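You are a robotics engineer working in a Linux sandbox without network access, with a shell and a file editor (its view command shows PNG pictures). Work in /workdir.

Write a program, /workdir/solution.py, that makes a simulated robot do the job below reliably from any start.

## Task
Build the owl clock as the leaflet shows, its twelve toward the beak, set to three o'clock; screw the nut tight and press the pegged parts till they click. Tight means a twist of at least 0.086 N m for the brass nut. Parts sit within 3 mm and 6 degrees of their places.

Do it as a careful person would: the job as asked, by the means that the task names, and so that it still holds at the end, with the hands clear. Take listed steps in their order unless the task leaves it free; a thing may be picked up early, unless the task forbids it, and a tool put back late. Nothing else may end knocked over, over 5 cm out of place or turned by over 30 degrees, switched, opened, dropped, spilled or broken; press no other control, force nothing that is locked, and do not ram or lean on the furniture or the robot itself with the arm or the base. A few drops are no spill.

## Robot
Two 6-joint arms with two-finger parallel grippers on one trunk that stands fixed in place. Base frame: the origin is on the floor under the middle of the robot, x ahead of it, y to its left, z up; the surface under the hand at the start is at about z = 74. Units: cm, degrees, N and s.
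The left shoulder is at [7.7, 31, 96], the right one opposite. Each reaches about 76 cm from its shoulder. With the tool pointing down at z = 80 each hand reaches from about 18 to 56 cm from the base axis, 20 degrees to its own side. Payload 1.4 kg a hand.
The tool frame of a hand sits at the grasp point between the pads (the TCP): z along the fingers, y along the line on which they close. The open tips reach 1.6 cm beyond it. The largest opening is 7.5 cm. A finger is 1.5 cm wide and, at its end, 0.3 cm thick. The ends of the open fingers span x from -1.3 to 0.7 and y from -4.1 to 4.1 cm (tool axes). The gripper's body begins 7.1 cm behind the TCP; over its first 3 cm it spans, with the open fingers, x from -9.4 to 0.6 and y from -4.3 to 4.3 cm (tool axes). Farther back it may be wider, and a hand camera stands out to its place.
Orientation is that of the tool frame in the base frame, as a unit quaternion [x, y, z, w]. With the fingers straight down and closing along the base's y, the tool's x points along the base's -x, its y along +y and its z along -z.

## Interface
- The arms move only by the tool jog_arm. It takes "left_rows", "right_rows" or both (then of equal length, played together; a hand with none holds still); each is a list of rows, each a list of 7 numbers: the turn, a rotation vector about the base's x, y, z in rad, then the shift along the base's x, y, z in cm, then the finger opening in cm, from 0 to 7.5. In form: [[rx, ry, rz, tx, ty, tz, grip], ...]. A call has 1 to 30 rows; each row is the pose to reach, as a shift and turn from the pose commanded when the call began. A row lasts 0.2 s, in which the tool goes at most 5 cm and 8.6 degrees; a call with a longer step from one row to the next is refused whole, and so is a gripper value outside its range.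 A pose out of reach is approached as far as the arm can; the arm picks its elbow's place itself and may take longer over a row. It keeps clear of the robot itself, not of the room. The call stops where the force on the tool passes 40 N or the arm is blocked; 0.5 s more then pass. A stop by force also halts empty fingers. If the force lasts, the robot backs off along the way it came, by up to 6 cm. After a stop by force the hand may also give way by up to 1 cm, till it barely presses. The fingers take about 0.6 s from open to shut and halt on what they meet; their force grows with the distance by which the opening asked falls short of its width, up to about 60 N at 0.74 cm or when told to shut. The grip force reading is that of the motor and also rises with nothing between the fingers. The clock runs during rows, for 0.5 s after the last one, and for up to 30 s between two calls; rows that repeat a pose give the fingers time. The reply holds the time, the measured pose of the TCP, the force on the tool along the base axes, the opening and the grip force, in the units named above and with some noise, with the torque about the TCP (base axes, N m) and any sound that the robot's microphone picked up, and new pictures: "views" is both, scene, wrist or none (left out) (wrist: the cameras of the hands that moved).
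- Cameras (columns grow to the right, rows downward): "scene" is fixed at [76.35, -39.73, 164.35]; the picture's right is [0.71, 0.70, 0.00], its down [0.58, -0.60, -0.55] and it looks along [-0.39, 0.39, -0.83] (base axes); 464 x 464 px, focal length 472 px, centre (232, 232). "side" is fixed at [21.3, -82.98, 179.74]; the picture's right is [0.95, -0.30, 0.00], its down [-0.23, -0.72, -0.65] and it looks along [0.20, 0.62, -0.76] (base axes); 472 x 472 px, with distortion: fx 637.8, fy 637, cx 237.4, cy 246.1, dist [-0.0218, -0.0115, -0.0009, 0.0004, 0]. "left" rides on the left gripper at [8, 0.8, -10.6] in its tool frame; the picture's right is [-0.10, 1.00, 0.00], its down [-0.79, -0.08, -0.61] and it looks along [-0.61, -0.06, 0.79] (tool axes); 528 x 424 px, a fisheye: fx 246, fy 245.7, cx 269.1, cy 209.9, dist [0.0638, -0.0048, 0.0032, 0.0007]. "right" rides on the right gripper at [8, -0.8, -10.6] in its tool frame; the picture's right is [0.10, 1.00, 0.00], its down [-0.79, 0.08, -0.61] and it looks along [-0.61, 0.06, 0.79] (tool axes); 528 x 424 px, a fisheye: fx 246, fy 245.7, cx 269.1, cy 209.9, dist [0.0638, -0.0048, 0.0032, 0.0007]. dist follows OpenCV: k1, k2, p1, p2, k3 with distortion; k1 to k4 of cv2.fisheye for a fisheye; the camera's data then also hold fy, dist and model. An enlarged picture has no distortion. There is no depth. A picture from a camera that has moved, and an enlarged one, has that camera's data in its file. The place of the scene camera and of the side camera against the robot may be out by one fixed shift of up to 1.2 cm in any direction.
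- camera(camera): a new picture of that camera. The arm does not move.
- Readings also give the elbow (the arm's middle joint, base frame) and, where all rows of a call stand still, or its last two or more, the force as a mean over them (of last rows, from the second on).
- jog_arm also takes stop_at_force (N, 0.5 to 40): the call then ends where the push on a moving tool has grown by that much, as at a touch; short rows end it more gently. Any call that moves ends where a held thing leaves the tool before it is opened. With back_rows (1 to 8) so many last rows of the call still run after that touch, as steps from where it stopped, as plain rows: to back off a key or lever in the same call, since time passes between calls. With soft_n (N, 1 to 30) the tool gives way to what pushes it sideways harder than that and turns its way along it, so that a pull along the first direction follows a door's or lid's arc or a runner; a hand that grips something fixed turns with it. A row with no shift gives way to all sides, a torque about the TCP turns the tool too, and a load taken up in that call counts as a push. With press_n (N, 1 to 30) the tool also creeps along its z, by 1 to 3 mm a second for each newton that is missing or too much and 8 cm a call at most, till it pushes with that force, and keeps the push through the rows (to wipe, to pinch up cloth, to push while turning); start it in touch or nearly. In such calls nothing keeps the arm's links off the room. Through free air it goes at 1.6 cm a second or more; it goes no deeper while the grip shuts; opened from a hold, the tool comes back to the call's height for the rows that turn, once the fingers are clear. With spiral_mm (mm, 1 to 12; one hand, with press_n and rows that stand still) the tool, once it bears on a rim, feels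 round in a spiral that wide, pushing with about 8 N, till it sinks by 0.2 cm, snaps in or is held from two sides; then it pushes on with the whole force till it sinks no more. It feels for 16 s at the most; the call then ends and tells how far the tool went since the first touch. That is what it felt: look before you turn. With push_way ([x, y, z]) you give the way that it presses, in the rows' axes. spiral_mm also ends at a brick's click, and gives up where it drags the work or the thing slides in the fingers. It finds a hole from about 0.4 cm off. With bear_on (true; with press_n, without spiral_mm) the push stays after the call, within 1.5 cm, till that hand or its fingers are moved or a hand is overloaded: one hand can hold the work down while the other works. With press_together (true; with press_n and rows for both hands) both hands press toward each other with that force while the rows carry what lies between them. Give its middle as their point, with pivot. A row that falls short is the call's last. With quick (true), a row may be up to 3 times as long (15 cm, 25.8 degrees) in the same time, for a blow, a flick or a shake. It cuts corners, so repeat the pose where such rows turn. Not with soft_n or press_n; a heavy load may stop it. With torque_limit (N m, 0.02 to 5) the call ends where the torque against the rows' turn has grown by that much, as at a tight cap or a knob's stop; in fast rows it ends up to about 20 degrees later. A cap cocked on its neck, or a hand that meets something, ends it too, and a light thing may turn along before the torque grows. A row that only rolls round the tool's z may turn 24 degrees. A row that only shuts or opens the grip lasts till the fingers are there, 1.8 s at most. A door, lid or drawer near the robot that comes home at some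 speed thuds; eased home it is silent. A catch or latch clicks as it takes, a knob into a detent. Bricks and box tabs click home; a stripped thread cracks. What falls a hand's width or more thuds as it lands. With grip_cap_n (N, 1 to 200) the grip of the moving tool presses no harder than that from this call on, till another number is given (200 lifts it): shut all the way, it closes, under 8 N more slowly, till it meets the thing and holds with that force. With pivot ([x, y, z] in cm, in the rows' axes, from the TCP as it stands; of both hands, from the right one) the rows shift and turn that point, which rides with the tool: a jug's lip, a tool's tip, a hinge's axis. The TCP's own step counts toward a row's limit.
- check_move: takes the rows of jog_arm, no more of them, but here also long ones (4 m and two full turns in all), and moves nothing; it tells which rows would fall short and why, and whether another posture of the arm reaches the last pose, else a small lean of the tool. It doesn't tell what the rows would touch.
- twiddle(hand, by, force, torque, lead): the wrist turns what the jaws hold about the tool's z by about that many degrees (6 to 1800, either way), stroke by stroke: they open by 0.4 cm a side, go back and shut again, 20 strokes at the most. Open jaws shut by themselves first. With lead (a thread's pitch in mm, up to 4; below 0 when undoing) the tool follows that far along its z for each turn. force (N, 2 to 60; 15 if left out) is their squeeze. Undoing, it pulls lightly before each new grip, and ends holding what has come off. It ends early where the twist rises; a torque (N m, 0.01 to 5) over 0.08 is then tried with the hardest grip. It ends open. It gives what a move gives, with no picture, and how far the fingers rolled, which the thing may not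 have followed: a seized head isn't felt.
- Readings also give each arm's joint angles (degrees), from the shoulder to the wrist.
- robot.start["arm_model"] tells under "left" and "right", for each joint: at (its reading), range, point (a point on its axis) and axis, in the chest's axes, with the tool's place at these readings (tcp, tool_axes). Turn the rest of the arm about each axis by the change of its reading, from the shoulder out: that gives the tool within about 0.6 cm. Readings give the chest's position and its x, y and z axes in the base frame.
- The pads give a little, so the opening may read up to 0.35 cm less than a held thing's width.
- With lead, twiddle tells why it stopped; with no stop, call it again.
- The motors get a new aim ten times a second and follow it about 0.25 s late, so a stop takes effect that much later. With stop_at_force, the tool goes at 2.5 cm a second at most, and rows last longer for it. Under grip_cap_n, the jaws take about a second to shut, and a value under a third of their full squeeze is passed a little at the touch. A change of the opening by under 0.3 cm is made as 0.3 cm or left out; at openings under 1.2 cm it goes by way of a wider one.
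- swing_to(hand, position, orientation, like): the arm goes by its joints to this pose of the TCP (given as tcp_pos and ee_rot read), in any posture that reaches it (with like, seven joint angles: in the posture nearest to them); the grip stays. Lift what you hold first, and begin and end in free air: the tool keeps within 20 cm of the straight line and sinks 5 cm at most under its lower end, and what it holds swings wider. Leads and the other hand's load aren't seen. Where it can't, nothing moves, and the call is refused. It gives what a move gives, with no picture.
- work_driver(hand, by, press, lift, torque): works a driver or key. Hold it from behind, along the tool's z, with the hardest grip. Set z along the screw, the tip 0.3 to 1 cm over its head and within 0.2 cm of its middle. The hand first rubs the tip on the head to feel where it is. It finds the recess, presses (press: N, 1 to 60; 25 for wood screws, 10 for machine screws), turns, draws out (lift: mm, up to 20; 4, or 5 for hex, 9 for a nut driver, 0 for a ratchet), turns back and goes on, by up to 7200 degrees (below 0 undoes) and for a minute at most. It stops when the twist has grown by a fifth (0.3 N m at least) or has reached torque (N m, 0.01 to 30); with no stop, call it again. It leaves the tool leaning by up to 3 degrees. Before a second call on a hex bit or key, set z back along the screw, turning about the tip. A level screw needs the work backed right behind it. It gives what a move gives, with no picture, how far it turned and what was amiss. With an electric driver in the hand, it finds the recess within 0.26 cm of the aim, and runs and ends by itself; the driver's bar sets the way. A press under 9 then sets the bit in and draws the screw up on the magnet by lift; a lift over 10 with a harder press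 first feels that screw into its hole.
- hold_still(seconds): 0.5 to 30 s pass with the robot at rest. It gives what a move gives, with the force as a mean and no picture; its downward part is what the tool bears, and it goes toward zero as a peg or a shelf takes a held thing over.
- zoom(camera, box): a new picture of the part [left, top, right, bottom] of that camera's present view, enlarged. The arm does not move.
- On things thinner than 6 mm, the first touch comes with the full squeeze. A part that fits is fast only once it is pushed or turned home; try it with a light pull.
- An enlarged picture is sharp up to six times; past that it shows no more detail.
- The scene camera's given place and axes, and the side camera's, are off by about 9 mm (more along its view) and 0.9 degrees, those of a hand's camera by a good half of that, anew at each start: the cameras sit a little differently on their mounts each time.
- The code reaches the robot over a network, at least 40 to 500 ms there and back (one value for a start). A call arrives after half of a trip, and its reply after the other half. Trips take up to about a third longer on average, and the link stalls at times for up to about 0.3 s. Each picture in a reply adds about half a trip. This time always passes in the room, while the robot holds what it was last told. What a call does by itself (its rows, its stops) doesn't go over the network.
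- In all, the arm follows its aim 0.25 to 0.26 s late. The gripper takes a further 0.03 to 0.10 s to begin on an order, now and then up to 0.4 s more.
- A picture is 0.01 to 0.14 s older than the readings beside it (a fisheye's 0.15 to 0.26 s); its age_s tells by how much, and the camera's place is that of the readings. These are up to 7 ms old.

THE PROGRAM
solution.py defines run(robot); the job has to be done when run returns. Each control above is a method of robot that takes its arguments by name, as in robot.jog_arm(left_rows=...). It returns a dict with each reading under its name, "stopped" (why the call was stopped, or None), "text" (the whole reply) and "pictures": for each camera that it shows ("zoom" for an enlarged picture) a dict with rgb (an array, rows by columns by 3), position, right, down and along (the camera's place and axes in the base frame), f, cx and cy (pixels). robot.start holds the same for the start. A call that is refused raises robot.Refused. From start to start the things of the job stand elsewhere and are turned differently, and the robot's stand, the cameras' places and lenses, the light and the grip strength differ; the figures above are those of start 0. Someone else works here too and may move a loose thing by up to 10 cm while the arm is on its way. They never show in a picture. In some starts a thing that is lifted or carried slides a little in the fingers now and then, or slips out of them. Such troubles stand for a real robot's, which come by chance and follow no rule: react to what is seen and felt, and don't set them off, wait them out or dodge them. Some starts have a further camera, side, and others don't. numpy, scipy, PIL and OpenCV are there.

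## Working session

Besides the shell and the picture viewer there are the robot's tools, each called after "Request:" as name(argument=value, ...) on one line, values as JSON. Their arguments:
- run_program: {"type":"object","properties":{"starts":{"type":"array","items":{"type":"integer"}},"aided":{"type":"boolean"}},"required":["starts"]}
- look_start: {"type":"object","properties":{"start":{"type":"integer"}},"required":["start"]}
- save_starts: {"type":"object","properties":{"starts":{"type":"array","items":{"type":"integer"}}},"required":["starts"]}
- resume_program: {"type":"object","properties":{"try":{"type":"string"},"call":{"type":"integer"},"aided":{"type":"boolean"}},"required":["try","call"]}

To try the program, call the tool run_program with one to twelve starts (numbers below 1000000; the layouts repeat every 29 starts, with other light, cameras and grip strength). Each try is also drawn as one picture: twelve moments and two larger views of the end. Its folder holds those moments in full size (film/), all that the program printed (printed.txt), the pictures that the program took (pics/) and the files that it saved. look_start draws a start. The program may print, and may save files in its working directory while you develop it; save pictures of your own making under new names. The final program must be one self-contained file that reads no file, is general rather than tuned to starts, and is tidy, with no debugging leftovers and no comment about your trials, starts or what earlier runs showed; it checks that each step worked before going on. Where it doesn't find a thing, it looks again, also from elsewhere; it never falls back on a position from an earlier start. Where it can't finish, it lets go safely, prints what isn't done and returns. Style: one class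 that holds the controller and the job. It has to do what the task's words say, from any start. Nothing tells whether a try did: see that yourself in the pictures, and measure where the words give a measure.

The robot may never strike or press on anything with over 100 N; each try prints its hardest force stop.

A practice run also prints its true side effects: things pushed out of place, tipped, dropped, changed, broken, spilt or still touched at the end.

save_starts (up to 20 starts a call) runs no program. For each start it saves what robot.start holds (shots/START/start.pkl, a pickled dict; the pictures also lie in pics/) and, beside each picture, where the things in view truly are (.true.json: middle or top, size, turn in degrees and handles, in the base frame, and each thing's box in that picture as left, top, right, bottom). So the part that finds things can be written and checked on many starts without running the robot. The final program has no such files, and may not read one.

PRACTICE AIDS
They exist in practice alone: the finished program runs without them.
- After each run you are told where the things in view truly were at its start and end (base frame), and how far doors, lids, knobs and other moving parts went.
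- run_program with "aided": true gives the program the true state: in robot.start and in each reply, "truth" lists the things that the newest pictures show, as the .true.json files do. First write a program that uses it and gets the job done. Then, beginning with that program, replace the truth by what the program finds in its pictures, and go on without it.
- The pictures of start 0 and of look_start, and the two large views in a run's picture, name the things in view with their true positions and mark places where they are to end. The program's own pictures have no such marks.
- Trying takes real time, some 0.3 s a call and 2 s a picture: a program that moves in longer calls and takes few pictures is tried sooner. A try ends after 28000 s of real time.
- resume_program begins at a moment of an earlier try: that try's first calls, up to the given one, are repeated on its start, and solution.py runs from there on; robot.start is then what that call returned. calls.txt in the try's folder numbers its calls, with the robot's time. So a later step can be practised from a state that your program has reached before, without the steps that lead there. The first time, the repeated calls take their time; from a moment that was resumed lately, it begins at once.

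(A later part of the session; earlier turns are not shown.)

```bash
cd /workdir && cat src/b_models.py src/c_pictures.py src/c_task.py
```

```text
# ------------------------------------------------------------------ models of the things

def oval(x, y, a, b=None, n=32):
    t = (np.arange(n) + .5) * 2 * np.pi / n
    k = 2 / (1 + np.cos(np.pi / n))
    return np.c_[x + a * k * np.cos(t), y + (b or a) * k * np.sin(t)]


def circle(radius, n=32):
    return oval(0, 0, radius, n=n)


def box(x, y, a, b=None):
    return np.array([[1, 1], [-1, 1], [-1, -1], [1, -1]]) * [a, b or a] + [x, y]


def mirrored(*outlines):
    half = np.vstack(outlines)
    return np.vstack([half, half * [-1, 1]])


def stack(outline, *levels):
    """The corners of an outline repeated at some heights; a level (z, k) also scales it by k."""
    outline = np.asarray(outline, float)
    middle = (outline.max(0) + outline.min(0)) / 2
    levels = [level if isinstance(level, tuple) else (level, 1.) for level in levels]
    return np.vstack([np.c_[middle + (outline - middle) * k, np.full(len(outline), z)] for z, k in levels])


def solid(tint, corners, lines='outline', pitch=.15, opaque=True):
    """A convex solid with sample points along its edges.

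    lines says which edges show: its 'outline', the rim of its 'top', the mouth of a 'hole', or
    the 'waist' of a recess.
    """
    corners = np.asarray(corners, float)
    hull = ConvexHull(corners)
    normals = hull.equations[:, :3]
    face, corner = np.divmod(np.arange(3 * len(normals)), 3)
    other = hull.neighbors[face, corner]
    sharp = (face < other) & ((normals[face] * normals[other]).sum(1) < .999999)
    face, corner, other = face[sharp], corner[sharp], other[sharp]
    start, end = (corners[hull.simplices[face, (corner + k) % 3]] for k in (1, 2))
    swap = normals[face, 2] > normals[other, 2]
    lower, upper = np.where(swap, other, face), np.where(swap, face, other)
    counts = np.ceil(np.linalg.norm(end - start, axis=1) / pitch).astype(int).clip(1)
    edge = np.repeat(np.arange(len(counts)), counts)
    share = (np.concatenate([np.arange(n) for n in counts]) + .5) / counts[edge]
    planes = np.unique(hull.equations.round(6), axis=0)
    middle = (corners.max(0) + corners.min(0)) / 2
    return Record(tint=tint, lines=lines, corners=corners, planes=planes, middle=middle,
                  opaque=opaque and lines in ('outline', 'top'),
                  radius=np.linalg.norm(corners - middle, axis=1).max(),
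                  points=start[edge] + (end - start)[edge] * share[:, None], along=unit(end - start)[edge],
                  lower=normals[lower][edge], upper=normals[upper][edge])


def hole(tint, outline, z):
    return solid(tint, stack(outline, z - .01, z), 'hole')


def board_model():
    ear = np.vstack([oval(8.2, 17.96, .43, n=16), [[8.82, 12], [4., 15.4]]])
    plates = oval(0, 0, 11.8, 10.5, 64), oval(0, 11, 9.2, 5.8, 48), ear, ear * [-1, 1]
    model = [solid('blue', stack(outline, 0, 1.2), 'top', .5) for outline in plates]
    walls = [box(0, -2.87, 3.02, .15)]
    pegs = [stack(box(0, 8.3, .34), 1.2, 1.8, (2.1, .8))]
    for side in (-1, 1):
        walls += [box(side * 2.87, 0, .15, 2.72), box(side * 1.97, 2.87, 1.05, .15)]
        pegs += [stack(oval(side * 8.8, y, .28, n=12), 1.2, 1.87, (2.1, .8)) for y in (2.6, -1.2)]
        pegs += [stack(box(side * 3.4, -8.1, .34), 1.2, 1.8, (2.1, .8)),
                 stack(oval(side * 3.6, 11.5, .385, n=12), 1.2, 2.7, (2.9, .8))]
    return (model + [solid('warm', stack(wall, 1.2, 1.83), pitch=.4) for wall in walls]
            + [solid('warm', peg, pitch=.2) for peg in pegs])


def hand_model(tint, widths, lengths, bore):
    blade = mirrored([[widths[0], .5], [widths[1], lengths[0]], [.02, lengths[1]]])
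    return [solid(tint, stack(circle(.787), 0, .74, (.8, .93))), solid(tint, stack(blade, 0, .25)),
            hole('light', circle(bore, 12), .8)]


def gripper_model(gap):
    """The two fingers, in the tool's frame."""
    knee = [[.796, 0, -1.222], [.796, .753, -1.222], [-2.398, 0, -1.222], [-2.398, .376, -1.222]]
    tip = [[.779, .009, 1.47], [.779, .279, 1.47], [-.292, .009, 1.508], [-.292, .279, 1.508], [-1.378, 0, .272]]
    root = [[.6, .2, -7], [.864, 3.106, -7], [-7.473, .396, -7], [-3, 3, -7]]
    return [solid('dark', (np.array(corners) + [0, gap / 2, 0]) * [1, side, 1], pitch=pitch)
            for side in (-1, 1) for corners, pitch in ((tip + knee, .1), (knee + root, .4))]


GRIPPER_BODY = [solid('dark', stack(box(-4.4, 0, 5, 5), -25, -7.1), pitch=9)]

# A part's origin lies under its hole, and its y axis points to the owl's head when it is in place.
MODELS = dict(
    board=board_model(),
    wing=[solid('navy', stack(np.vstack([oval(0, 1.702, 1.794, 2.396), oval(0, -.763, 1.739, 2.871),
                                         oval(0, -5.406, .288, n=12)]), 0, .9), pitch=.25),
          hole('light', oval(0, 1.9, .336, n=12), .9), hole('light', oval(0, -1.9, .336, n=12), .9)],
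    foot=[solid('warm', stack(mirrored(oval(.974, .806, .287, n=12), oval(1.484, -.809, .287, n=12)), 0, .9)),
          *[solid('warm', stack(oval(x, -1.197, .588, n=20), 0, .83)) for x in (-1.246, 0, 1.246)],
          hole('light', box(0, 0, .392), .9)],
    beak=[solid('warm', stack(mirrored(oval(1.187, .705, .178, n=12), oval(0, -1.754, .178, n=12)), 0, 1.2)),
          hole('light', box(0, 0, .392), 1.2)],
    eye=[solid('white', stack(circle(2.6, 48), 0, .9), 'top', .2), hole('white', circle(.426, 16), .9)],
    pupil=[solid('dark', stack(circle(1.193), 0, .92, (1.13, .85), (1.3, .55), (1.4, .1)))],
    movement=[solid('dark', stack(box(0, 0, 2.55), 0, 1.6), pitch=.25),
              solid('white', stack(box(0, 3.25, .77, .7), .3, 1.), 'top'),
              solid('brass', stack(circle(.495, 16), 1.6, 2.66, (2.9, .8)), pitch=.1),
              solid('light', stack(circle(.29, 12), 2.9, 3.65, (3.74, .8)), pitch=.1),
              solid('brass', stack(circle(.176, 12), 3.74, 5.01, (5.2, .6)), pitch=.1)],
    face=[solid('warm', stack(circle(6.104, 64), 0, 1.23, (1.4, .972)), pitch=.4, opaque=False),
          solid('warm', stack(circle(5.507, 64), .382, 1.259), 'waist', .4),
          solid('red', stack([[0, 3.198], [.573, 2.231], [-.573, 2.231]], .382, .39), 'top', .1, opaque=False),
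          hole('white', circle(.548, 16), .382), solid(None, stack(circle(6.), 0, .36), pitch=9)],
    nut=[solid('brass', stack(circle(1.203), (0, .941), .578, (.8, .924)))],
    hour=hand_model('dark', (.393, .56), (2.296, 3.474), .299),
    minute=hand_model('red', (.298, .422), (3.784, 4.961), .197),
    cap=[solid('brass', stack(circle(.647), 0, .697, (1.1, .609)), pitch=.1)])
ROUND = ('eye', 'pupil', 'nut', 'cap')


# ------------------------------------------------------------------ pictures

TINTS = dict(
    blue=lambda r, g, b: (b - r) / (r + b + 300) * 4,
    warm=lambda r, g, b: (r - b) / (r + b + 20) * 2,
    brass=lambda r, g, b: (g - b) / (g + b + 20) * 2,
    red=lambda r, g, b: (r - g) / (r + g + 20) * 2,
    navy=lambda r, g, b: -np.log(r + g + 40) * 1.5,
    dark=lambda r, g, b: -np.log(np.maximum(np.maximum(r, g), b) + 20),
    light=lambda r, g, b: np.log(np.maximum(np.maximum(r, g), b) + 20),
    white=lambda r, g, b: np.log(np.minimum(np.minimum(r, g), b) + 20) * 2)


def tone(tint, colours):
    """A measure that is higher on a solid of this tint than beside it."""
    return TINTS[tint](*np.moveaxis(colours, -1, 0))


def fisheye_radius(picture, angle):
    return angle * np.polyval([*picture['dist'][::-1], 1], angle ** 2)


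def project(picture, points):
    """The pixels at which points, given in the camera's frame, show."""
    focal = [picture['f'], picture.get('fy', picture['f'])]
    if picture.get('model') == 'fisheye':
        aside = np.linalg.norm(points[..., :2], axis=-1, keepdims=True) + 1e-9
        plane = points[..., :2] / aside * fisheye_radius(picture, np.arctan2(aside, points[..., 2:]))
    else:
        plane = points[..., :2] / np.maximum(points[..., 2:], 1e-3)
    return plane * focal + [picture['cx'], picture['cy']]


def rays(picture, pixels):
    """The directions in which pixels look, in the camera's frame."""
    plane = (pixels - np.array([picture['cx'], picture['cy']])) / [picture['f'], picture.get('fy', picture['f'])]
    aside = np.linalg.norm(plane, axis=-1, keepdims=True) + 1e-9
    if picture.get('model') == 'fisheye':
        angles = np.linspace(0, 1.7, 400)
        angle = np.interp(aside, fisheye_radius(picture, angles), angles)
    else:
        angle = np.arctan(aside)
    return np.concatenate([plane / aside * np.sin(angle), np.cos(angle)], -1)


def sample(image, pixels):
    pixels = (pixels - .5).astype('f4')
    return cv2.remap(image, pixels[..., 0], pixels[..., 1], cv2.INTER_LINEAR, borderMode=cv2.BORDER_REPLICATE)


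def inside(picture, points, border=4):
    pixels = project(picture, points)
    size = np.array(picture['rgb'].shape[1::-1])
    ahead = points[..., 2] > .3 * np.linalg.norm(points, axis=-1)
    return ahead & (pixels > border).all(-1) & (pixels < size - border).all(-1)


def hidden_by(body, eye, points, margin, also_behind=False):
    """Which lines of sight from the eye to the points pass through a solid grown by the margin."""
    length = np.linalg.norm(points - eye, axis=1)
    way = (points - eye) / length[:, None]
    near = np.linalg.norm(np.cross(way, body.middle - eye), axis=1) < body.radius + 2 * max(margin, 0)
    hidden = np.zeros(len(points), bool)
    if near.any():
        rate = way[near] @ body.planes[:, :3].T
        depth = (margin - body.planes[:, 3] - body.planes[:, :3] @ eye) / np.where(np.abs(rate) < 1e-9, 1e-9, rate)
        enter, leave = np.where(rate < 0, depth, 0).max(1), np.where(rate >= 0, depth, 1e9).min(1)
        hidden[near] = (enter < leave) & (also_behind | (enter < length[near] - 2.5 * max(margin, 0) - .02))
    return hidden


def subset(record, keep):
    return Record(**{name: values[keep] for name, values in vars(record).items()})


def visible_edges(picture, model, T, screens=()):
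    """The edge points of a model at T that show past the screens (model, pose, margin).

    All poses are given in the camera's frame.
    """
    eye = inverse(T)[:3, 3]
    parts = []
    for index, body in enumerate(model):
        if body.tint is None:
            continue
        lower, upper = (((eye - body.points) * normal).sum(1) > 0 for normal in (body.lower, body.upper))
        top = (body.upper[:, 2] > .999) & upper
        recess = body.lines in ('hole', 'waist')
        if body.lines == 'waist':
            shows = top & lower | (body.lower[:, 2] < -.999) & ~lower & ~upper
        else:
            shows = lower != upper if body.lines == 'outline' else top
        keep = np.flatnonzero(shows)
        for other in model:
            if other is not body and other.opaque and len(keep):
                merges = other.tint == body.tint and not recess
                margin = -.02 if recess or other.tint is None else .08
                keep = keep[~hidden_by(other, eye, body.points[keep], margin, merges)]
        outward = (body.lower + body.upper)[keep]
        outward[top[keep] | recess, 2] = 0
        parts.append((body.points[keep], body.along[keep], unit(outward) * (-1 if recess else 1),
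                      np.full(len(keep), index)))
    edges = Record(**dict(zip(('points', 'along', 'outward', 'body'), map(np.concatenate, zip(*parts)))))
    keep = inside(picture, apply(T, edges.points))
    for screen, place, margin in screens:
        back = inverse(place)
        points = apply(back @ T, edges.points)
        for body in screen:
            if body.opaque:
                keep &= ~hidden_by(body, back[:3, 3], points, margin)
    return subset(edges, keep)


def edge_normals(picture, edges, T):
    """The pixels of edge points, and the directions along and out of the edge in the picture."""
    pixels = project(picture, apply(T, edges.points))
    along = unit(project(picture, apply(T, edges.points + .01 * edges.along)) - pixels)
    outward = project(picture, apply(T, edges.points + .01 * edges.outward)) - pixels
    normal = along[:, ::-1] * [1, -1]
    return pixels, along, normal * np.where((outward * normal).sum(1) < 0, -1, 1)[:, None]


def find_edges(picture, model, edges, T, reach):
    """Seeks each edge point across its edge, up to reach pixels: its pixel, normal and clearness."""
    pixels, along, normal = edge_normals(picture, edges, T)
    pad = 8
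    offsets = np.arange(-2 * reach - pad, 2 * reach + pad + 1) / 2
    lines = pixels[:, None] + offsets[None, :, None] * normal[:, None]
    colours = sum(sample(picture['smooth'], lines + k * along[:, None]) for k in (-1, 0, 1)) / 3
    tones = np.zeros(colours.shape[:2])
    for index in np.unique(edges.body):
        tones[edges.body == index] = tone(model[index].tint, colours[edges.body == index])
    drop = tones[:, pad - 3:-pad - 3] - tones[:, pad + 3:-pad + 3]
    best = (drop * np.exp(-.5 * (offsets[pad:-pad] / (.9 * reach)) ** 2)).argmax(1)
    row = np.arange(len(pixels))
    clearness = np.clip(drop[row, best] / .12 - 1, 0, 1)
    change = unit(colours[row, best + pad + 4] - colours[row, best + pad - 4])
    slope = np.maximum((np.gradient(colours, axis=1) * change[:, None]).sum(2), 0) ** 2
    shift = offsets[best + pad]
    for _ in range(3):
        weight = slope * np.exp(-.5 * ((offsets - shift[:, None]) / 1.3) ** 2)
        shift = (weight * offsets).sum(1) / (weight.sum(1) + 1e-9)
    return pixels + shift[:, None] * normal, normal, clearness


def fit_edges(picture, model, guess, spread, screens=(), start=None, reaches=(10, 6, 4, 3)):
    """Fits a model's pose to a picture; spread is the covariance of the step from the guess.

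    Returns the pose, the step, what the picture alone tells of it (information and evidence),
    and the share of the edge points that lie on an edge.
    """
    prior = np.linalg.inv(spread)
    step = np.zeros(6) if start is None else step_between(guess, start)
    for reach in reaches:
        T = nudge(guess, step)
        edges = visible_edges(picture, model, T, screens)
        if len(edges.body) < 8:
            return Record(pose=T, step=step, score=0., count=0, edges=edges, good=np.zeros(len(edges.body), bool))
        found, normal, clearness = find_edges(picture, model, edges, T, reach)
        misses = [((project(picture, apply(nudge(guess, step + change), edges.points)) - found) * normal).sum(1)
                  for change in np.vstack([np.zeros(6), 1e-4 * np.eye(6)])]
        miss, slope = misses[0], (np.array(misses[1:]) - misses[0]).T / 1e-4
        noise = np.hypot(.4, .012 * picture['f'] / np.linalg.norm(apply(T, edges.points), axis=1))
        change = np.zeros(6)
        for blur in np.geomspace(.7 * reach, max(.3, reach / 7), 6):
            scale = np.maximum(blur, 1.3 * noise)
            weight = clearness / (1 + ((miss + slope @ change) / scale) ** 2) ** 2
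            weight = weight * min(1., 40 / max(weight.sum(), 1e-9)) / (noise * scale / 1.3)
            information = slope.T @ (slope * weight[:, None])
            change = -np.linalg.solve(information + prior, slope.T @ (weight * miss) + prior @ step)
        step = step + change
    good = (np.abs(miss + slope @ change) < 2.4 * noise) & (clearness > .5)
    return Record(pose=nudge(guess, step), step=step, information=information, evidence=(information + prior) @ step,
                  score=good.mean(), count=good.sum(), edges=edges, good=good)


def search_plane(picture, model, guess, span, turns=(0.,), screens=()):
    """The pose, shifted by up to span in the guess's own plane and turned, whose edges stand out most."""
    size = picture['f'] / np.linalg.norm(guess[:3, 3])
    pitch = max(span / 14, 1 / size)
    gap = max(1.3, pitch * size)
    blurred = cv2.GaussianBlur(picture['smooth'], (0, 0), gap / 2)
    tones = {tint: tone(tint, blurred) for tint in {body.tint for body in model} - {None}}
    line = np.arange(-span, span + pitch / 2, pitch)
    shifts = np.array([(x, y, 0) for x in line for y in line])
    best = -1., guess
    for turn in turns:
        T = guess @ flat(yaw=turn)
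        edges = visible_edges(picture, model, T, screens)
        edges = subset(edges, slice(None, None, 1 + len(edges.body) // 120))
        if len(edges.body) < 8:
            continue
        normal = gap * edge_normals(picture, edges, T)[2]
        pixels = project(picture, apply(T, edges.points) + (shifts @ guess[:3, :3].T)[:, None])
        contrast = np.zeros(len(shifts))
        for index in np.unique(edges.body):
            own, image = edges.body == index, tones[model[index].tint]
            drop = sample(image, pixels[:, own] - normal[own]) - sample(image, pixels[:, own] + normal[own])
            contrast += np.clip(drop / .3, -.7, 1).sum(1) / len(own)
        if contrast.max() > best[0]:
            best = contrast.max(), guess @ flat(*shifts[contrast.argmax()], turn)
    return best


# ------------------------------------------------------------------ grasps and places

def grasp_table(kind):
    """Ways to hold a part: the point between the pads, the fingers' heading, the width, the
    heights between which the pads bear, and a cost."""
    def ways(x, y, headings, width, low, high, cost=0.):
        return [Record(x=x, y=y, heading=h * DEG, width=width, low=low, high=high, cost=cost) for h in headings]

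    any_way = range(0, 360, 15)
    if kind == 'wing':
        return ways(0, 0, (90, 270), 3.53, .17, .9)
    if kind == 'foot':
        return ways(0, -.35, (0, 180), 2.88, .17, .85) + ways(0, -1.05, (90, 270), 3.66, .17, .85, 1)
    if kind == 'beak':
        return (ways(0, -.53, (0, 180), 2.81, .2, 1.2, .3) + ways(-.22, .24, (64.3, 244.3), 2.49, .2, 1.2)
                + ways(.22, .24, (115.7, 295.7), 2.49, .2, 1.2))
    if kind == 'movement':
        return ways(0, 0, (90, 270), 5.1, .8, 1.6) + ways(0, 0, any_way, .99, 1.75, 2.7, 3)
    if kind == 'face':
        return [way for h in any_way for side in (-90, 90)
                for way in ways(5.8 * np.cos(h * DEG), 5.8 * np.sin(h * DEG), [h + side], .6, .58, 1.3)]
    if kind in ('hour', 'minute'):
        return [way for h in any_way for across in [abs(np.cos(h * DEG))]
                for way in (ways(0, 0, [h], 1.57, .17, .75, across) if across < .6 else ways(0, 0, [h], 1.57, .36, .75, 3))]
    width, high = dict(eye=(5.2, .9), pupil=(2.39, .95), nut=(2.4, .75), cap=(1.29, .75))[kind]
    return ways(0, 0, any_way, width, .17, high)


def tool_on_part(way, lean):
    """The tool's pose in the part's frame, with the pads' bearing patch centred on the grasp point."""
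    profile = np.array([[.796, 0, -1.222], [.779, 0, 1.47], [-.292, 0, 1.508], [-1.378, 0, .272]])
    ahead, _, up = apply(upright(0, 0, 0, lean=lean), profile).T
    tip = up.argmin()
    level = up[tip] + .6 * (way.high - way.low)
    middle = (np.interp(level, up[tip::-1], ahead[tip::-1]) + np.interp(level, up[tip:], ahead[tip:])) / 2
    return flat(way.x, way.y, way.low, way.heading) @ upright(-middle, 0, -up[tip], lean=lean)


LEANS = np.array([0, 8, 16, 24, 32, 39, 45]) * DEG
GRASPS = {kind: [Record(**vars(way), lean=lean, tool=tool_on_part(way, lean))
                 for way in grasp_table(kind) for lean in LEANS] for kind in MODELS if kind != 'board'}


def step(kind, x, y, z, top, yaw=0.):
    """A part's place on the board, and the height of the peg or shaft over which it has to pass."""
    return Record(kind=kind, place=flat(x, y, z, yaw), top=top, part=None)


def leaflet_steps():
    return [step('wing', 8.8, .7, 1.2, 2.1), step('wing', -8.8, .7, 1.2, 2.1),
            step('foot', 3.4, -8.1, 1.2, 2.1), step('foot', -3.4, -8.1, 1.2, 2.1),
            step('beak', 0, 8.3, 1.2, 2.1),
            step('eye', 3.6, 11.5, 1.2, 2.9), step('eye', -3.6, 11.5, 1.2, 2.9),
            step('pupil', 3.6, 11.5, 2.1, 2.9), step('pupil', -3.6, 11.5, 2.1, 2.9),
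            step('movement', 0, 0, 1.2, 1.83), step('face', 0, 0, 2.8, 6.4), step('nut', 0, 0, 3.2, 6.4),
            step('hour', 0, 0, 4.1, 6.4, -90 * DEG), step('minute', 0, 0, 4.95, 6.4), step('cap', 0, 0, 5.75, 6.4)]
```

```bash
cd /workdir && cat src/d_controller.py
```

```text
# ------------------------------------------------------------------ the controller and the job

# An arm's errors: of its base, joint zeros, sag, backlash, the tool's seat, and a rest that wanders.
BASE, ZERO, SAG, BACKLASH, SEAT, WANDER = (slice(6 * k, 6 * k + 6) for k in range(6))
ARM_SPREAD = np.r_[.7, .7, .9, np.array([.8, 1.2, .8, 1, 1, 1, 2, 2, 1.5, .01, .05, .08, .3, .3, .01,
                                         .15, .1, .06, .1, .12, .06]) * DEG,
                   .3, .3, .3, np.array([.5, .5, 4, .05, .05, .06, .1, .08, .08]) * DEG]
ARM_USUAL = np.r_[np.zeros(15), np.array([.4, .3, 0, -.2, -.1, 0, -.03, -.13, -.02]) * DEG, np.zeros(12)]
FRICTION = np.array([.5, 1.3, 1.1, .8, .75, .75]) * DEG
MAP_CELL, MAP_CORNER, MAP_SHAPE = .2, np.array([0, -75]), (475, 825)
FINGER_POINTS = np.unique((np.vstack([body.points for body in gripper_model(0)[2:]]) / .35).round(), axis=0,
                          return_index=True)[1]
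FINGER_POINTS = np.vstack([body.points for body in gripper_model(0)[2:]])[FINGER_POINTS]
FINGER_POINTS = FINGER_POINTS[FINGER_POINTS[:, 2] > -5]
REGRASP_COST = 3.
HELD_SPREAD = np.array([.04, .03, .04, .6 * DEG, 1.5 * DEG, 1.5 * DEG])


def map_cells(points):
    cells = np.round((points[..., :2] - MAP_CORNER) / MAP_CELL).astype(int)
    return np.clip(cells, 0, np.array(MAP_SHAPE) - 1)


class OwlClockBuilder:
    """Finds the parts, carries each to its place on the board and makes it fast."""

    def __init__(self, robot):
        self.robot = robot
        self.reply = robot.start
        self.state = np.tile(ARM_USUAL, 2)
        self.spread = np.diag(np.tile(ARM_SPREAD, 2) ** 2)
        self.arms = [self.describe_arm(index, hand) for index, hand in enumerate(HANDS)]
        self.things = []
        self.board = None
        self.parked = None
        self.known_table = np.zeros((0, 2))

    # -------------------------------------------------------------- where the arms are

    def describe_arm(self, index, hand):
        start = self.robot.start
        model = start['arm_model'][hand]
        chest = np.subtract(start[hand + '_tcp_pos'], model['tcp'])
        shoulder = chest + [*model['point'][0][:2], model['point'][1][2]]
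        q = self.joint_angles(hand, model['at'])
        limits = np.sort([self.joint_angles(hand, ends) for ends in np.transpose(model['range'])], axis=0)
        tool = forward(shoulder, q)
        mount = inverse(tool) @ self.camera_reading(start['pictures'][hand])
        return Record(hand=hand, shoulder=shoulder, limits=limits,
                      errors=np.arange(36) + 36 * index, q=q, aim=tool, anchored=False, pull=np.zeros(6),
                      friction=np.array([FRICTION, -FRICTION]), given_mount=mount, mount=mount,
                      gap=start[hand + '_finger_gap'], grip=start[hand + '_finger_gap'], holds=None)

    @staticmethod
    def joint_angles(hand, readings):
        """The six joint angles, those of the mirrored right arm counted like the left arm's."""
        q = np.array(readings)[[0, 1, 3, 4, 5, 6]] * DEG
        return q if hand == 'left' else q * [-1, 1, 1, 1, -1, -1] + [0, 0, 0, 0, np.pi, 0]

    @staticmethod
    def camera_reading(picture):
        axes = np.array([picture['right'], picture['down'], picture['along']]).T
        return pose(picture['position'], Rotation.from_matrix(axes).as_matrix())

    @staticmethod
    def bending(errors, q, pull):
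        """By how much the joints truly differ from their readings, while the motors pull the ways given."""
        pitch = np.cumsum(q[..., 1:4], -1) - [0, ELBOW_BEND, 0]
        load = np.zeros(q.shape)
        load[..., 3:0:-1] = np.cumsum((np.sin(pitch) * [7.5, 5, 1.4])[..., ::-1], -1)
        load[..., 4] = .6 * np.cos(q[..., 4]) * np.cos(pitch[..., 2])
        return errors[ZERO] + errors[SAG] * load + errors[BACKLASH] * pull + errors[WANDER]

    def tool(self, arm, state=None):
        """Where the fingers truly are."""
        errors = (self.state if state is None else state)[arm.errors]
        chain = forward((0, 0, 0), arm.q + self.bending(errors, arm.q, arm.pull))
        return nudge(nudge(pose(arm.shoulder), errors[BASE]) @ chain, errors[SEAT])

    def camera(self, arm, state=None):
        return self.tool(arm, state) @ arm.mount

    def solve(self, arm, T, pull=0.):
        """The readings at which the fingers truly are at T (one pose or many), and the reach to spare."""
        errors = self.state[arm.errors]
        base, seat = nudge(pose(arm.shoulder), errors[BASE]), nudge(np.eye(4), errors[SEAT])
        bent, spare = backward(np.zeros(3), inverse(base) @ T @ inverse(seat))
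        return bent - self.bending(errors, bent, pull), spare

    def joints_for(self, arm, T, pull=0.):
        return self.solve(arm, T, pull)[0]

    def room(self, arm, T):
        """How freely the arm reaches T (one pose or many): 1 or more is ample, below 0 is not at all."""
        q, spare = self.solve(arm, T)
        to_limits = np.minimum(q - arm.limits[0], arm.limits[1] - q).min(-1)
        return np.minimum((spare - .3) / 3, (to_limits - 3 * DEG) / (12 * DEG))

    def note_joints(self, arm, q):
        keep = np.exp(-np.abs(q - arm.q).sum() / (40 * DEG))
        wander = arm.errors[WANDER]
        self.state[wander] *= keep
        self.spread[wander] *= keep
        self.spread[:, wander] *= keep
        self.spread[wander, wander] += (1 - keep ** 2) * ARM_SPREAD[WANDER] ** 2
        arm.q = q
        arm.pull = np.tanh((backward(arm.shoulder, arm.aim)[0] - q) / (.3 * DEG))

    def note(self, reply):
        """Takes in the readings of a reply; the TCP's place sharpens the rounded joint angles."""
        self.reply = reply
        for arm in self.arms:
            q = self.joint_angles(arm.hand, reply[arm.hand + '_joint angles'])
            places = np.array([forward(arm.shoulder, q + change)[:3, 3]
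                               for change in np.vstack([np.zeros(6), 1e-4 * np.eye(6)])])
            slope = (places[1:] - places[0]).T / 1e-4
            miss = reply[arm.hand + '_tcp_pos'] - places[0]
            self.note_joints(arm, q + slope.T @ np.linalg.solve(slope @ slope.T + 100 * np.eye(3), miss))
            arm.gap = reply[arm.hand + '_finger_gap']
        return reply

    # -------------------------------------------------------------- moving

    def play(self, arm, aims, **options):
        """Commands the poses one a row, with rows put in where a step is too long."""
        rows = []
        for before, aim in zip([arm.aim] + aims, aims):
            step = step_between(before, aim)
            count = int(max(np.linalg.norm(step[:3]) / 4.8, np.linalg.norm(step[3:]) / (8.3 * DEG))) + 1
            rows += [nudge(before, step * k / count) for k in range(1, count + 1)]
        for first in range(0, len(rows), 30):
            batch = rows[first:first + 30]
            numbers = [[*turn_of(aim @ inverse(arm.aim)), *(aim - arm.aim)[:3, 3], arm.grip] for aim in batch]
            reply = self.robot.jog_arm(**{arm.hand + '_rows': np.array(numbers).tolist()}, **options)
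            arm.aim = batch[-1]
            self.note(reply)
            if reply['stopped'] or 'out of reach' in reply['text']:
                self.lose_aim(arm)
                break
        return reply

    def lose_aim(self, arm):
        """After a call that chose its own end, the commanded pose is known only roughly."""
        arm.aim, arm.anchored = forward(arm.shoulder, arm.q), False

    def anchor(self, arm):
        """In free air, makes the commanded pose known again by commanding the present one."""
        if arm.anchored:
            return
        here = forward(arm.shoulder, arm.q)
        try:
            reply = self.robot.swing_to(hand=arm.hand, position=here[:3, 3].tolist(),
                                        orientation=Rotation.from_matrix(here[:3, :3]).as_quat().tolist(),
                                        like=list(self.reply[arm.hand + '_joint angles']))
        except self.robot.Refused:
            return
        arm.aim, arm.anchored = here, not reply['stopped']
        self.note(reply)

    def glide(self, arm, path, speed=3.5, crawl=.3, hold=0, **options):
        """Follows a path of joint angles smoothly, each motor leading by its joint's friction."""
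        path = np.array([arm.q, *np.clip(path, arm.limits[0] + 2.5 * DEG, arm.limits[1] - 2.5 * DEG)])
        places = np.array([forward(arm.shoulder, q)[:3, 3] for q in path])
        lengths = np.maximum(np.linalg.norm(np.diff(places, axis=0), axis=1),
                             np.linalg.norm(np.diff(path, axis=0), axis=1) / (2.5 * DEG))
        marks = np.r_[0, np.cumsum(lengths + 1e-6)]
        left, pace, ticks = 0., crawl, []
        while left < marks[-1]:
            ticks.append(marks[-1] - left)
            left += min(pace, speed, 1.2 + np.sqrt(1.2 * (marks[-1] - left)))
            pace *= 1.6
        lead = backward(arm.shoulder, arm.aim)[0] - arm.q
        rest, aims = arm.q, []
        for tick in ticks[::-1]:
            q = np.array([np.interp(tick, marks, column) for column in path.T])
            moving = np.abs(q - rest) > .08 * DEG
            lead = np.where(moving, np.where(q > rest, *arm.friction), lead + rest - q)
            rest = np.where(moving, q, rest)
            aims.append(forward(arm.shoulder, q + lead))
            lead = lead + q - rest
        return self.play(arm, aims + aims[-1:] * hold, **options)

    def line(self, arm, start, end):
        """Joint angles along the straight line between two true poses."""
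        step = step_between(start, end)
        count = int(max(np.linalg.norm(step[:3]) / 2, np.linalg.norm(step[3:]) / (8 * DEG))) + 1
        return [self.joints_for(arm, nudge(start, step * k / count)) for k in range(1, count + 1)]

    def set_grip(self, arm, opening, **options):
        arm.grip = float(np.clip(opening, 0, 7.5))
        return self.play(arm, [arm.aim], **options)

    # -------------------------------------------------------------- where the things are

    def add_thing(self, kind, place):
        thing = Record(kind=kind, model=MODELS[kind], slots=len(self.state) + np.arange(3),
                       on=None, z=TABLE, in_hand=None, done=False)
        self.state = np.r_[self.state, np.zeros(3)]
        self.spread = np.pad(self.spread, (0, 3))
        self.things.append(thing)
        self.put(thing, place)
        return thing

    def put(self, thing, place, on=None, spread=1.):
        """Takes the thing to lie level at this place, known to spread cm, on the table or on a thing."""
        local = place if on is None else inverse(self.place(on)) @ place
        thing.on, thing.z = on, local[2, 3]
        self.state[thing.slots] = local[0, 3], local[1, 3], yaw_of(local)
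        self.spread[thing.slots] = self.spread[:, thing.slots] = 0
        self.loosen(thing, spread)

    def loosen(self, thing, spread):
        turn = 1e-3 if thing.kind in ROUND else spread / (8 if thing.kind == 'board' else 3)
        self.spread[thing.slots, thing.slots] += np.array([spread, spread, turn]) ** 2

    def place(self, thing, state=None):
        for arm in self.arms:
            if arm.holds is thing:
                return self.tool(arm, state=state) @ thing.in_hand
        x, y, yaw = (self.state if state is None else state)[thing.slots]
        local = flat(x, y, thing.z, yaw)
        return local if thing.on is None else self.place(thing.on, state) @ local

    def snap(self, arm, points=None):
        """A picture by the hand's camera, enlarged on the world points if some are given."""
        if points is None:
            picture = self.robot.camera(camera=arm.hand)['pictures'][arm.hand]
        else:
            lens = self.robot.start['pictures'][arm.hand]
            size = np.array(lens['rgb'].shape[1::-1])
            pixels = np.clip(project(lens, apply(inverse(self.camera(arm)), points)), 0, size)
            half = np.clip(np.ptp(pixels, axis=0).max() / 2, 44, 150)
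            middle = np.clip((pixels.max(0) + pixels.min(0)) / 2, half + 1, size - half - 1)
            corners = [int(v) for v in np.r_[middle - half, middle + half]]
            picture = self.robot.zoom(camera=arm.hand, box=corners)['pictures']['zoom']
        self.note_joints(arm, backward(arm.shoulder, self.camera_reading(picture) @ inverse(arm.given_mount))[0])
        return dict(picture, smooth=cv2.GaussianBlur(picture['rgb'].astype('f4'), (0, 0), .7))

    def bounds(self, thing, margin):
        """World points round a thing, that far outside it."""
        corners = np.vstack([body.corners for body in thing.model])
        return apply(self.place(thing), (corners[:, None] + margin * np.c_[circle(1, 8), np.zeros(8)]).reshape(-1, 3))

    def screens(self, arm, seen):
        """What may hide a thing from the arm's camera, with poses in the camera's frame."""
        back, hand = inverse(self.camera(arm)), inverse(arm.mount)
        near = [thing for thing in self.things if thing is not seen and thing is not self.board and arm.holds is not seen
                and np.linalg.norm((self.place(thing) - self.place(seen))[:2, 3]) < 25]
        return ([(gripper_model(arm.gap), hand, .1), (GRIPPER_BODY, hand, .3)]
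                + [(thing.model, back @ self.place(thing), .4 if thing.kind == 'face' else .12) for thing in near])

    def measure(self, arm, picture, thing, span=0., turns=(0.,), least=.5):
        """Fits a lying thing in a picture and, if the fit is good, updates the filter with it."""
        guess = inverse(self.camera(arm)) @ self.place(thing)
        slots = np.concatenate([arm.errors, thing.slots] + ([thing.on.slots] if thing.on else []))
        slope = np.zeros((6, len(self.state)))
        for slot in slots:
            state = self.state.copy()
            state[slot] += 1e-4
            slope[:, slot] = step_between(guess, inverse(self.camera(arm, state)) @ self.place(thing, state)) / 1e-4
        large = thing.kind == 'board'
        depth = np.r_[inverse(guess)[:3, 3], 0, 0, 0] * (.001 if large else .006)
        floor = np.outer(depth, depth) + np.diag(np.r_[[.012] * 3, [(.06 if large else .6) * DEG] * 3] ** 2)
        screens = self.screens(arm, thing)
        start, loose = None, slope @ self.spread @ slope.T + floor
        if span:
            start = search_plane(picture, thing.model, guess, span, turns, screens)[1]
        loose += np.diag([.3 + span, .3 + span, .02, .001, .001, 1e-3 if thing.kind in ROUND else .1 + max(turns)]) ** 2
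        rough = np.sqrt(loose[2, 2]) > .3
        fit = fit_edges(picture, thing.model, guess, loose, screens, start,
                        (24, 16, 10, 6, 4, 3) if rough and large else (10, 6, 4, 3))
        if fit.score < least or fit.count < 14:
            return None
        for _ in range(2):
            expected = slope @ self.spread @ slope.T + floor
            weights = np.linalg.inv(expected)
            narrowed = np.linalg.inv(fit.information + weights)
            step = narrowed @ fit.evidence
            fit.surprise = step @ weights @ step + (step - fit.step) @ fit.information @ (step - fit.step)
            if fit.surprise < 30:
                break
            self.loosen(thing, .3 + span)
        else:
            return None
        gain = self.spread @ slope.T @ weights
        self.state += gain @ step
        self.spread -= gain @ (expected - narrowed) @ gain.T
        self.spread = (self.spread + self.spread.T) / 2
        return fit

    def measure_held(self, arm, picture, spread):
        """Fits the held part in a picture; spread gives its freedom along and about the tool's axes."""
        thing = arm.holds
        to_part = np.kron(np.eye(2), thing.in_hand[:3, :3].T)
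        freedom = to_part @ np.diag(np.square(spread)) @ to_part.T
        if thing.kind in ROUND:
            freedom[5] = freedom[:, 5] = 0
        fit = fit_edges(picture, thing.model, inverse(arm.mount) @ thing.in_hand, freedom + 1e-8 * np.eye(6),
                        self.screens(arm, thing), reaches=(16, 10, 6, 4, 3))
        if fit.score < .5 or fit.count < 14:
            return None
        thing.in_hand = arm.mount @ fit.pose
        return fit

    def calibrate_camera(self, arm):
        """Finds how the camera sits on the hand from pictures of the fingers."""
        given = inverse(arm.given_mount)
        spread = np.diag([.5, .5, .5, .007, .007, .007]) ** 2
        information, evidence, start = np.linalg.inv(spread), np.zeros(6), None
        for opening in (7.5, 4.5, 2):
            self.set_grip(arm, opening)
            model = gripper_model(arm.gap)
            picture = self.snap(arm, None if start is None else apply(self.tool(arm), stack(circle(arm.gap / 2 + 2), 0)))
            fit = fit_edges(picture, model, given, spread, [(GRIPPER_BODY, given, .5)], start,
                            (25, 16, 10, 6, 4, 3) if start is None else (10, 6, 4, 3))
            if fit.score > .5:
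                information, evidence = information + fit.information, evidence + fit.evidence
                start = nudge(given, np.linalg.solve(information, evidence))
                arm.mount = inverse(start)
        self.set_grip(arm, 7.5)
```

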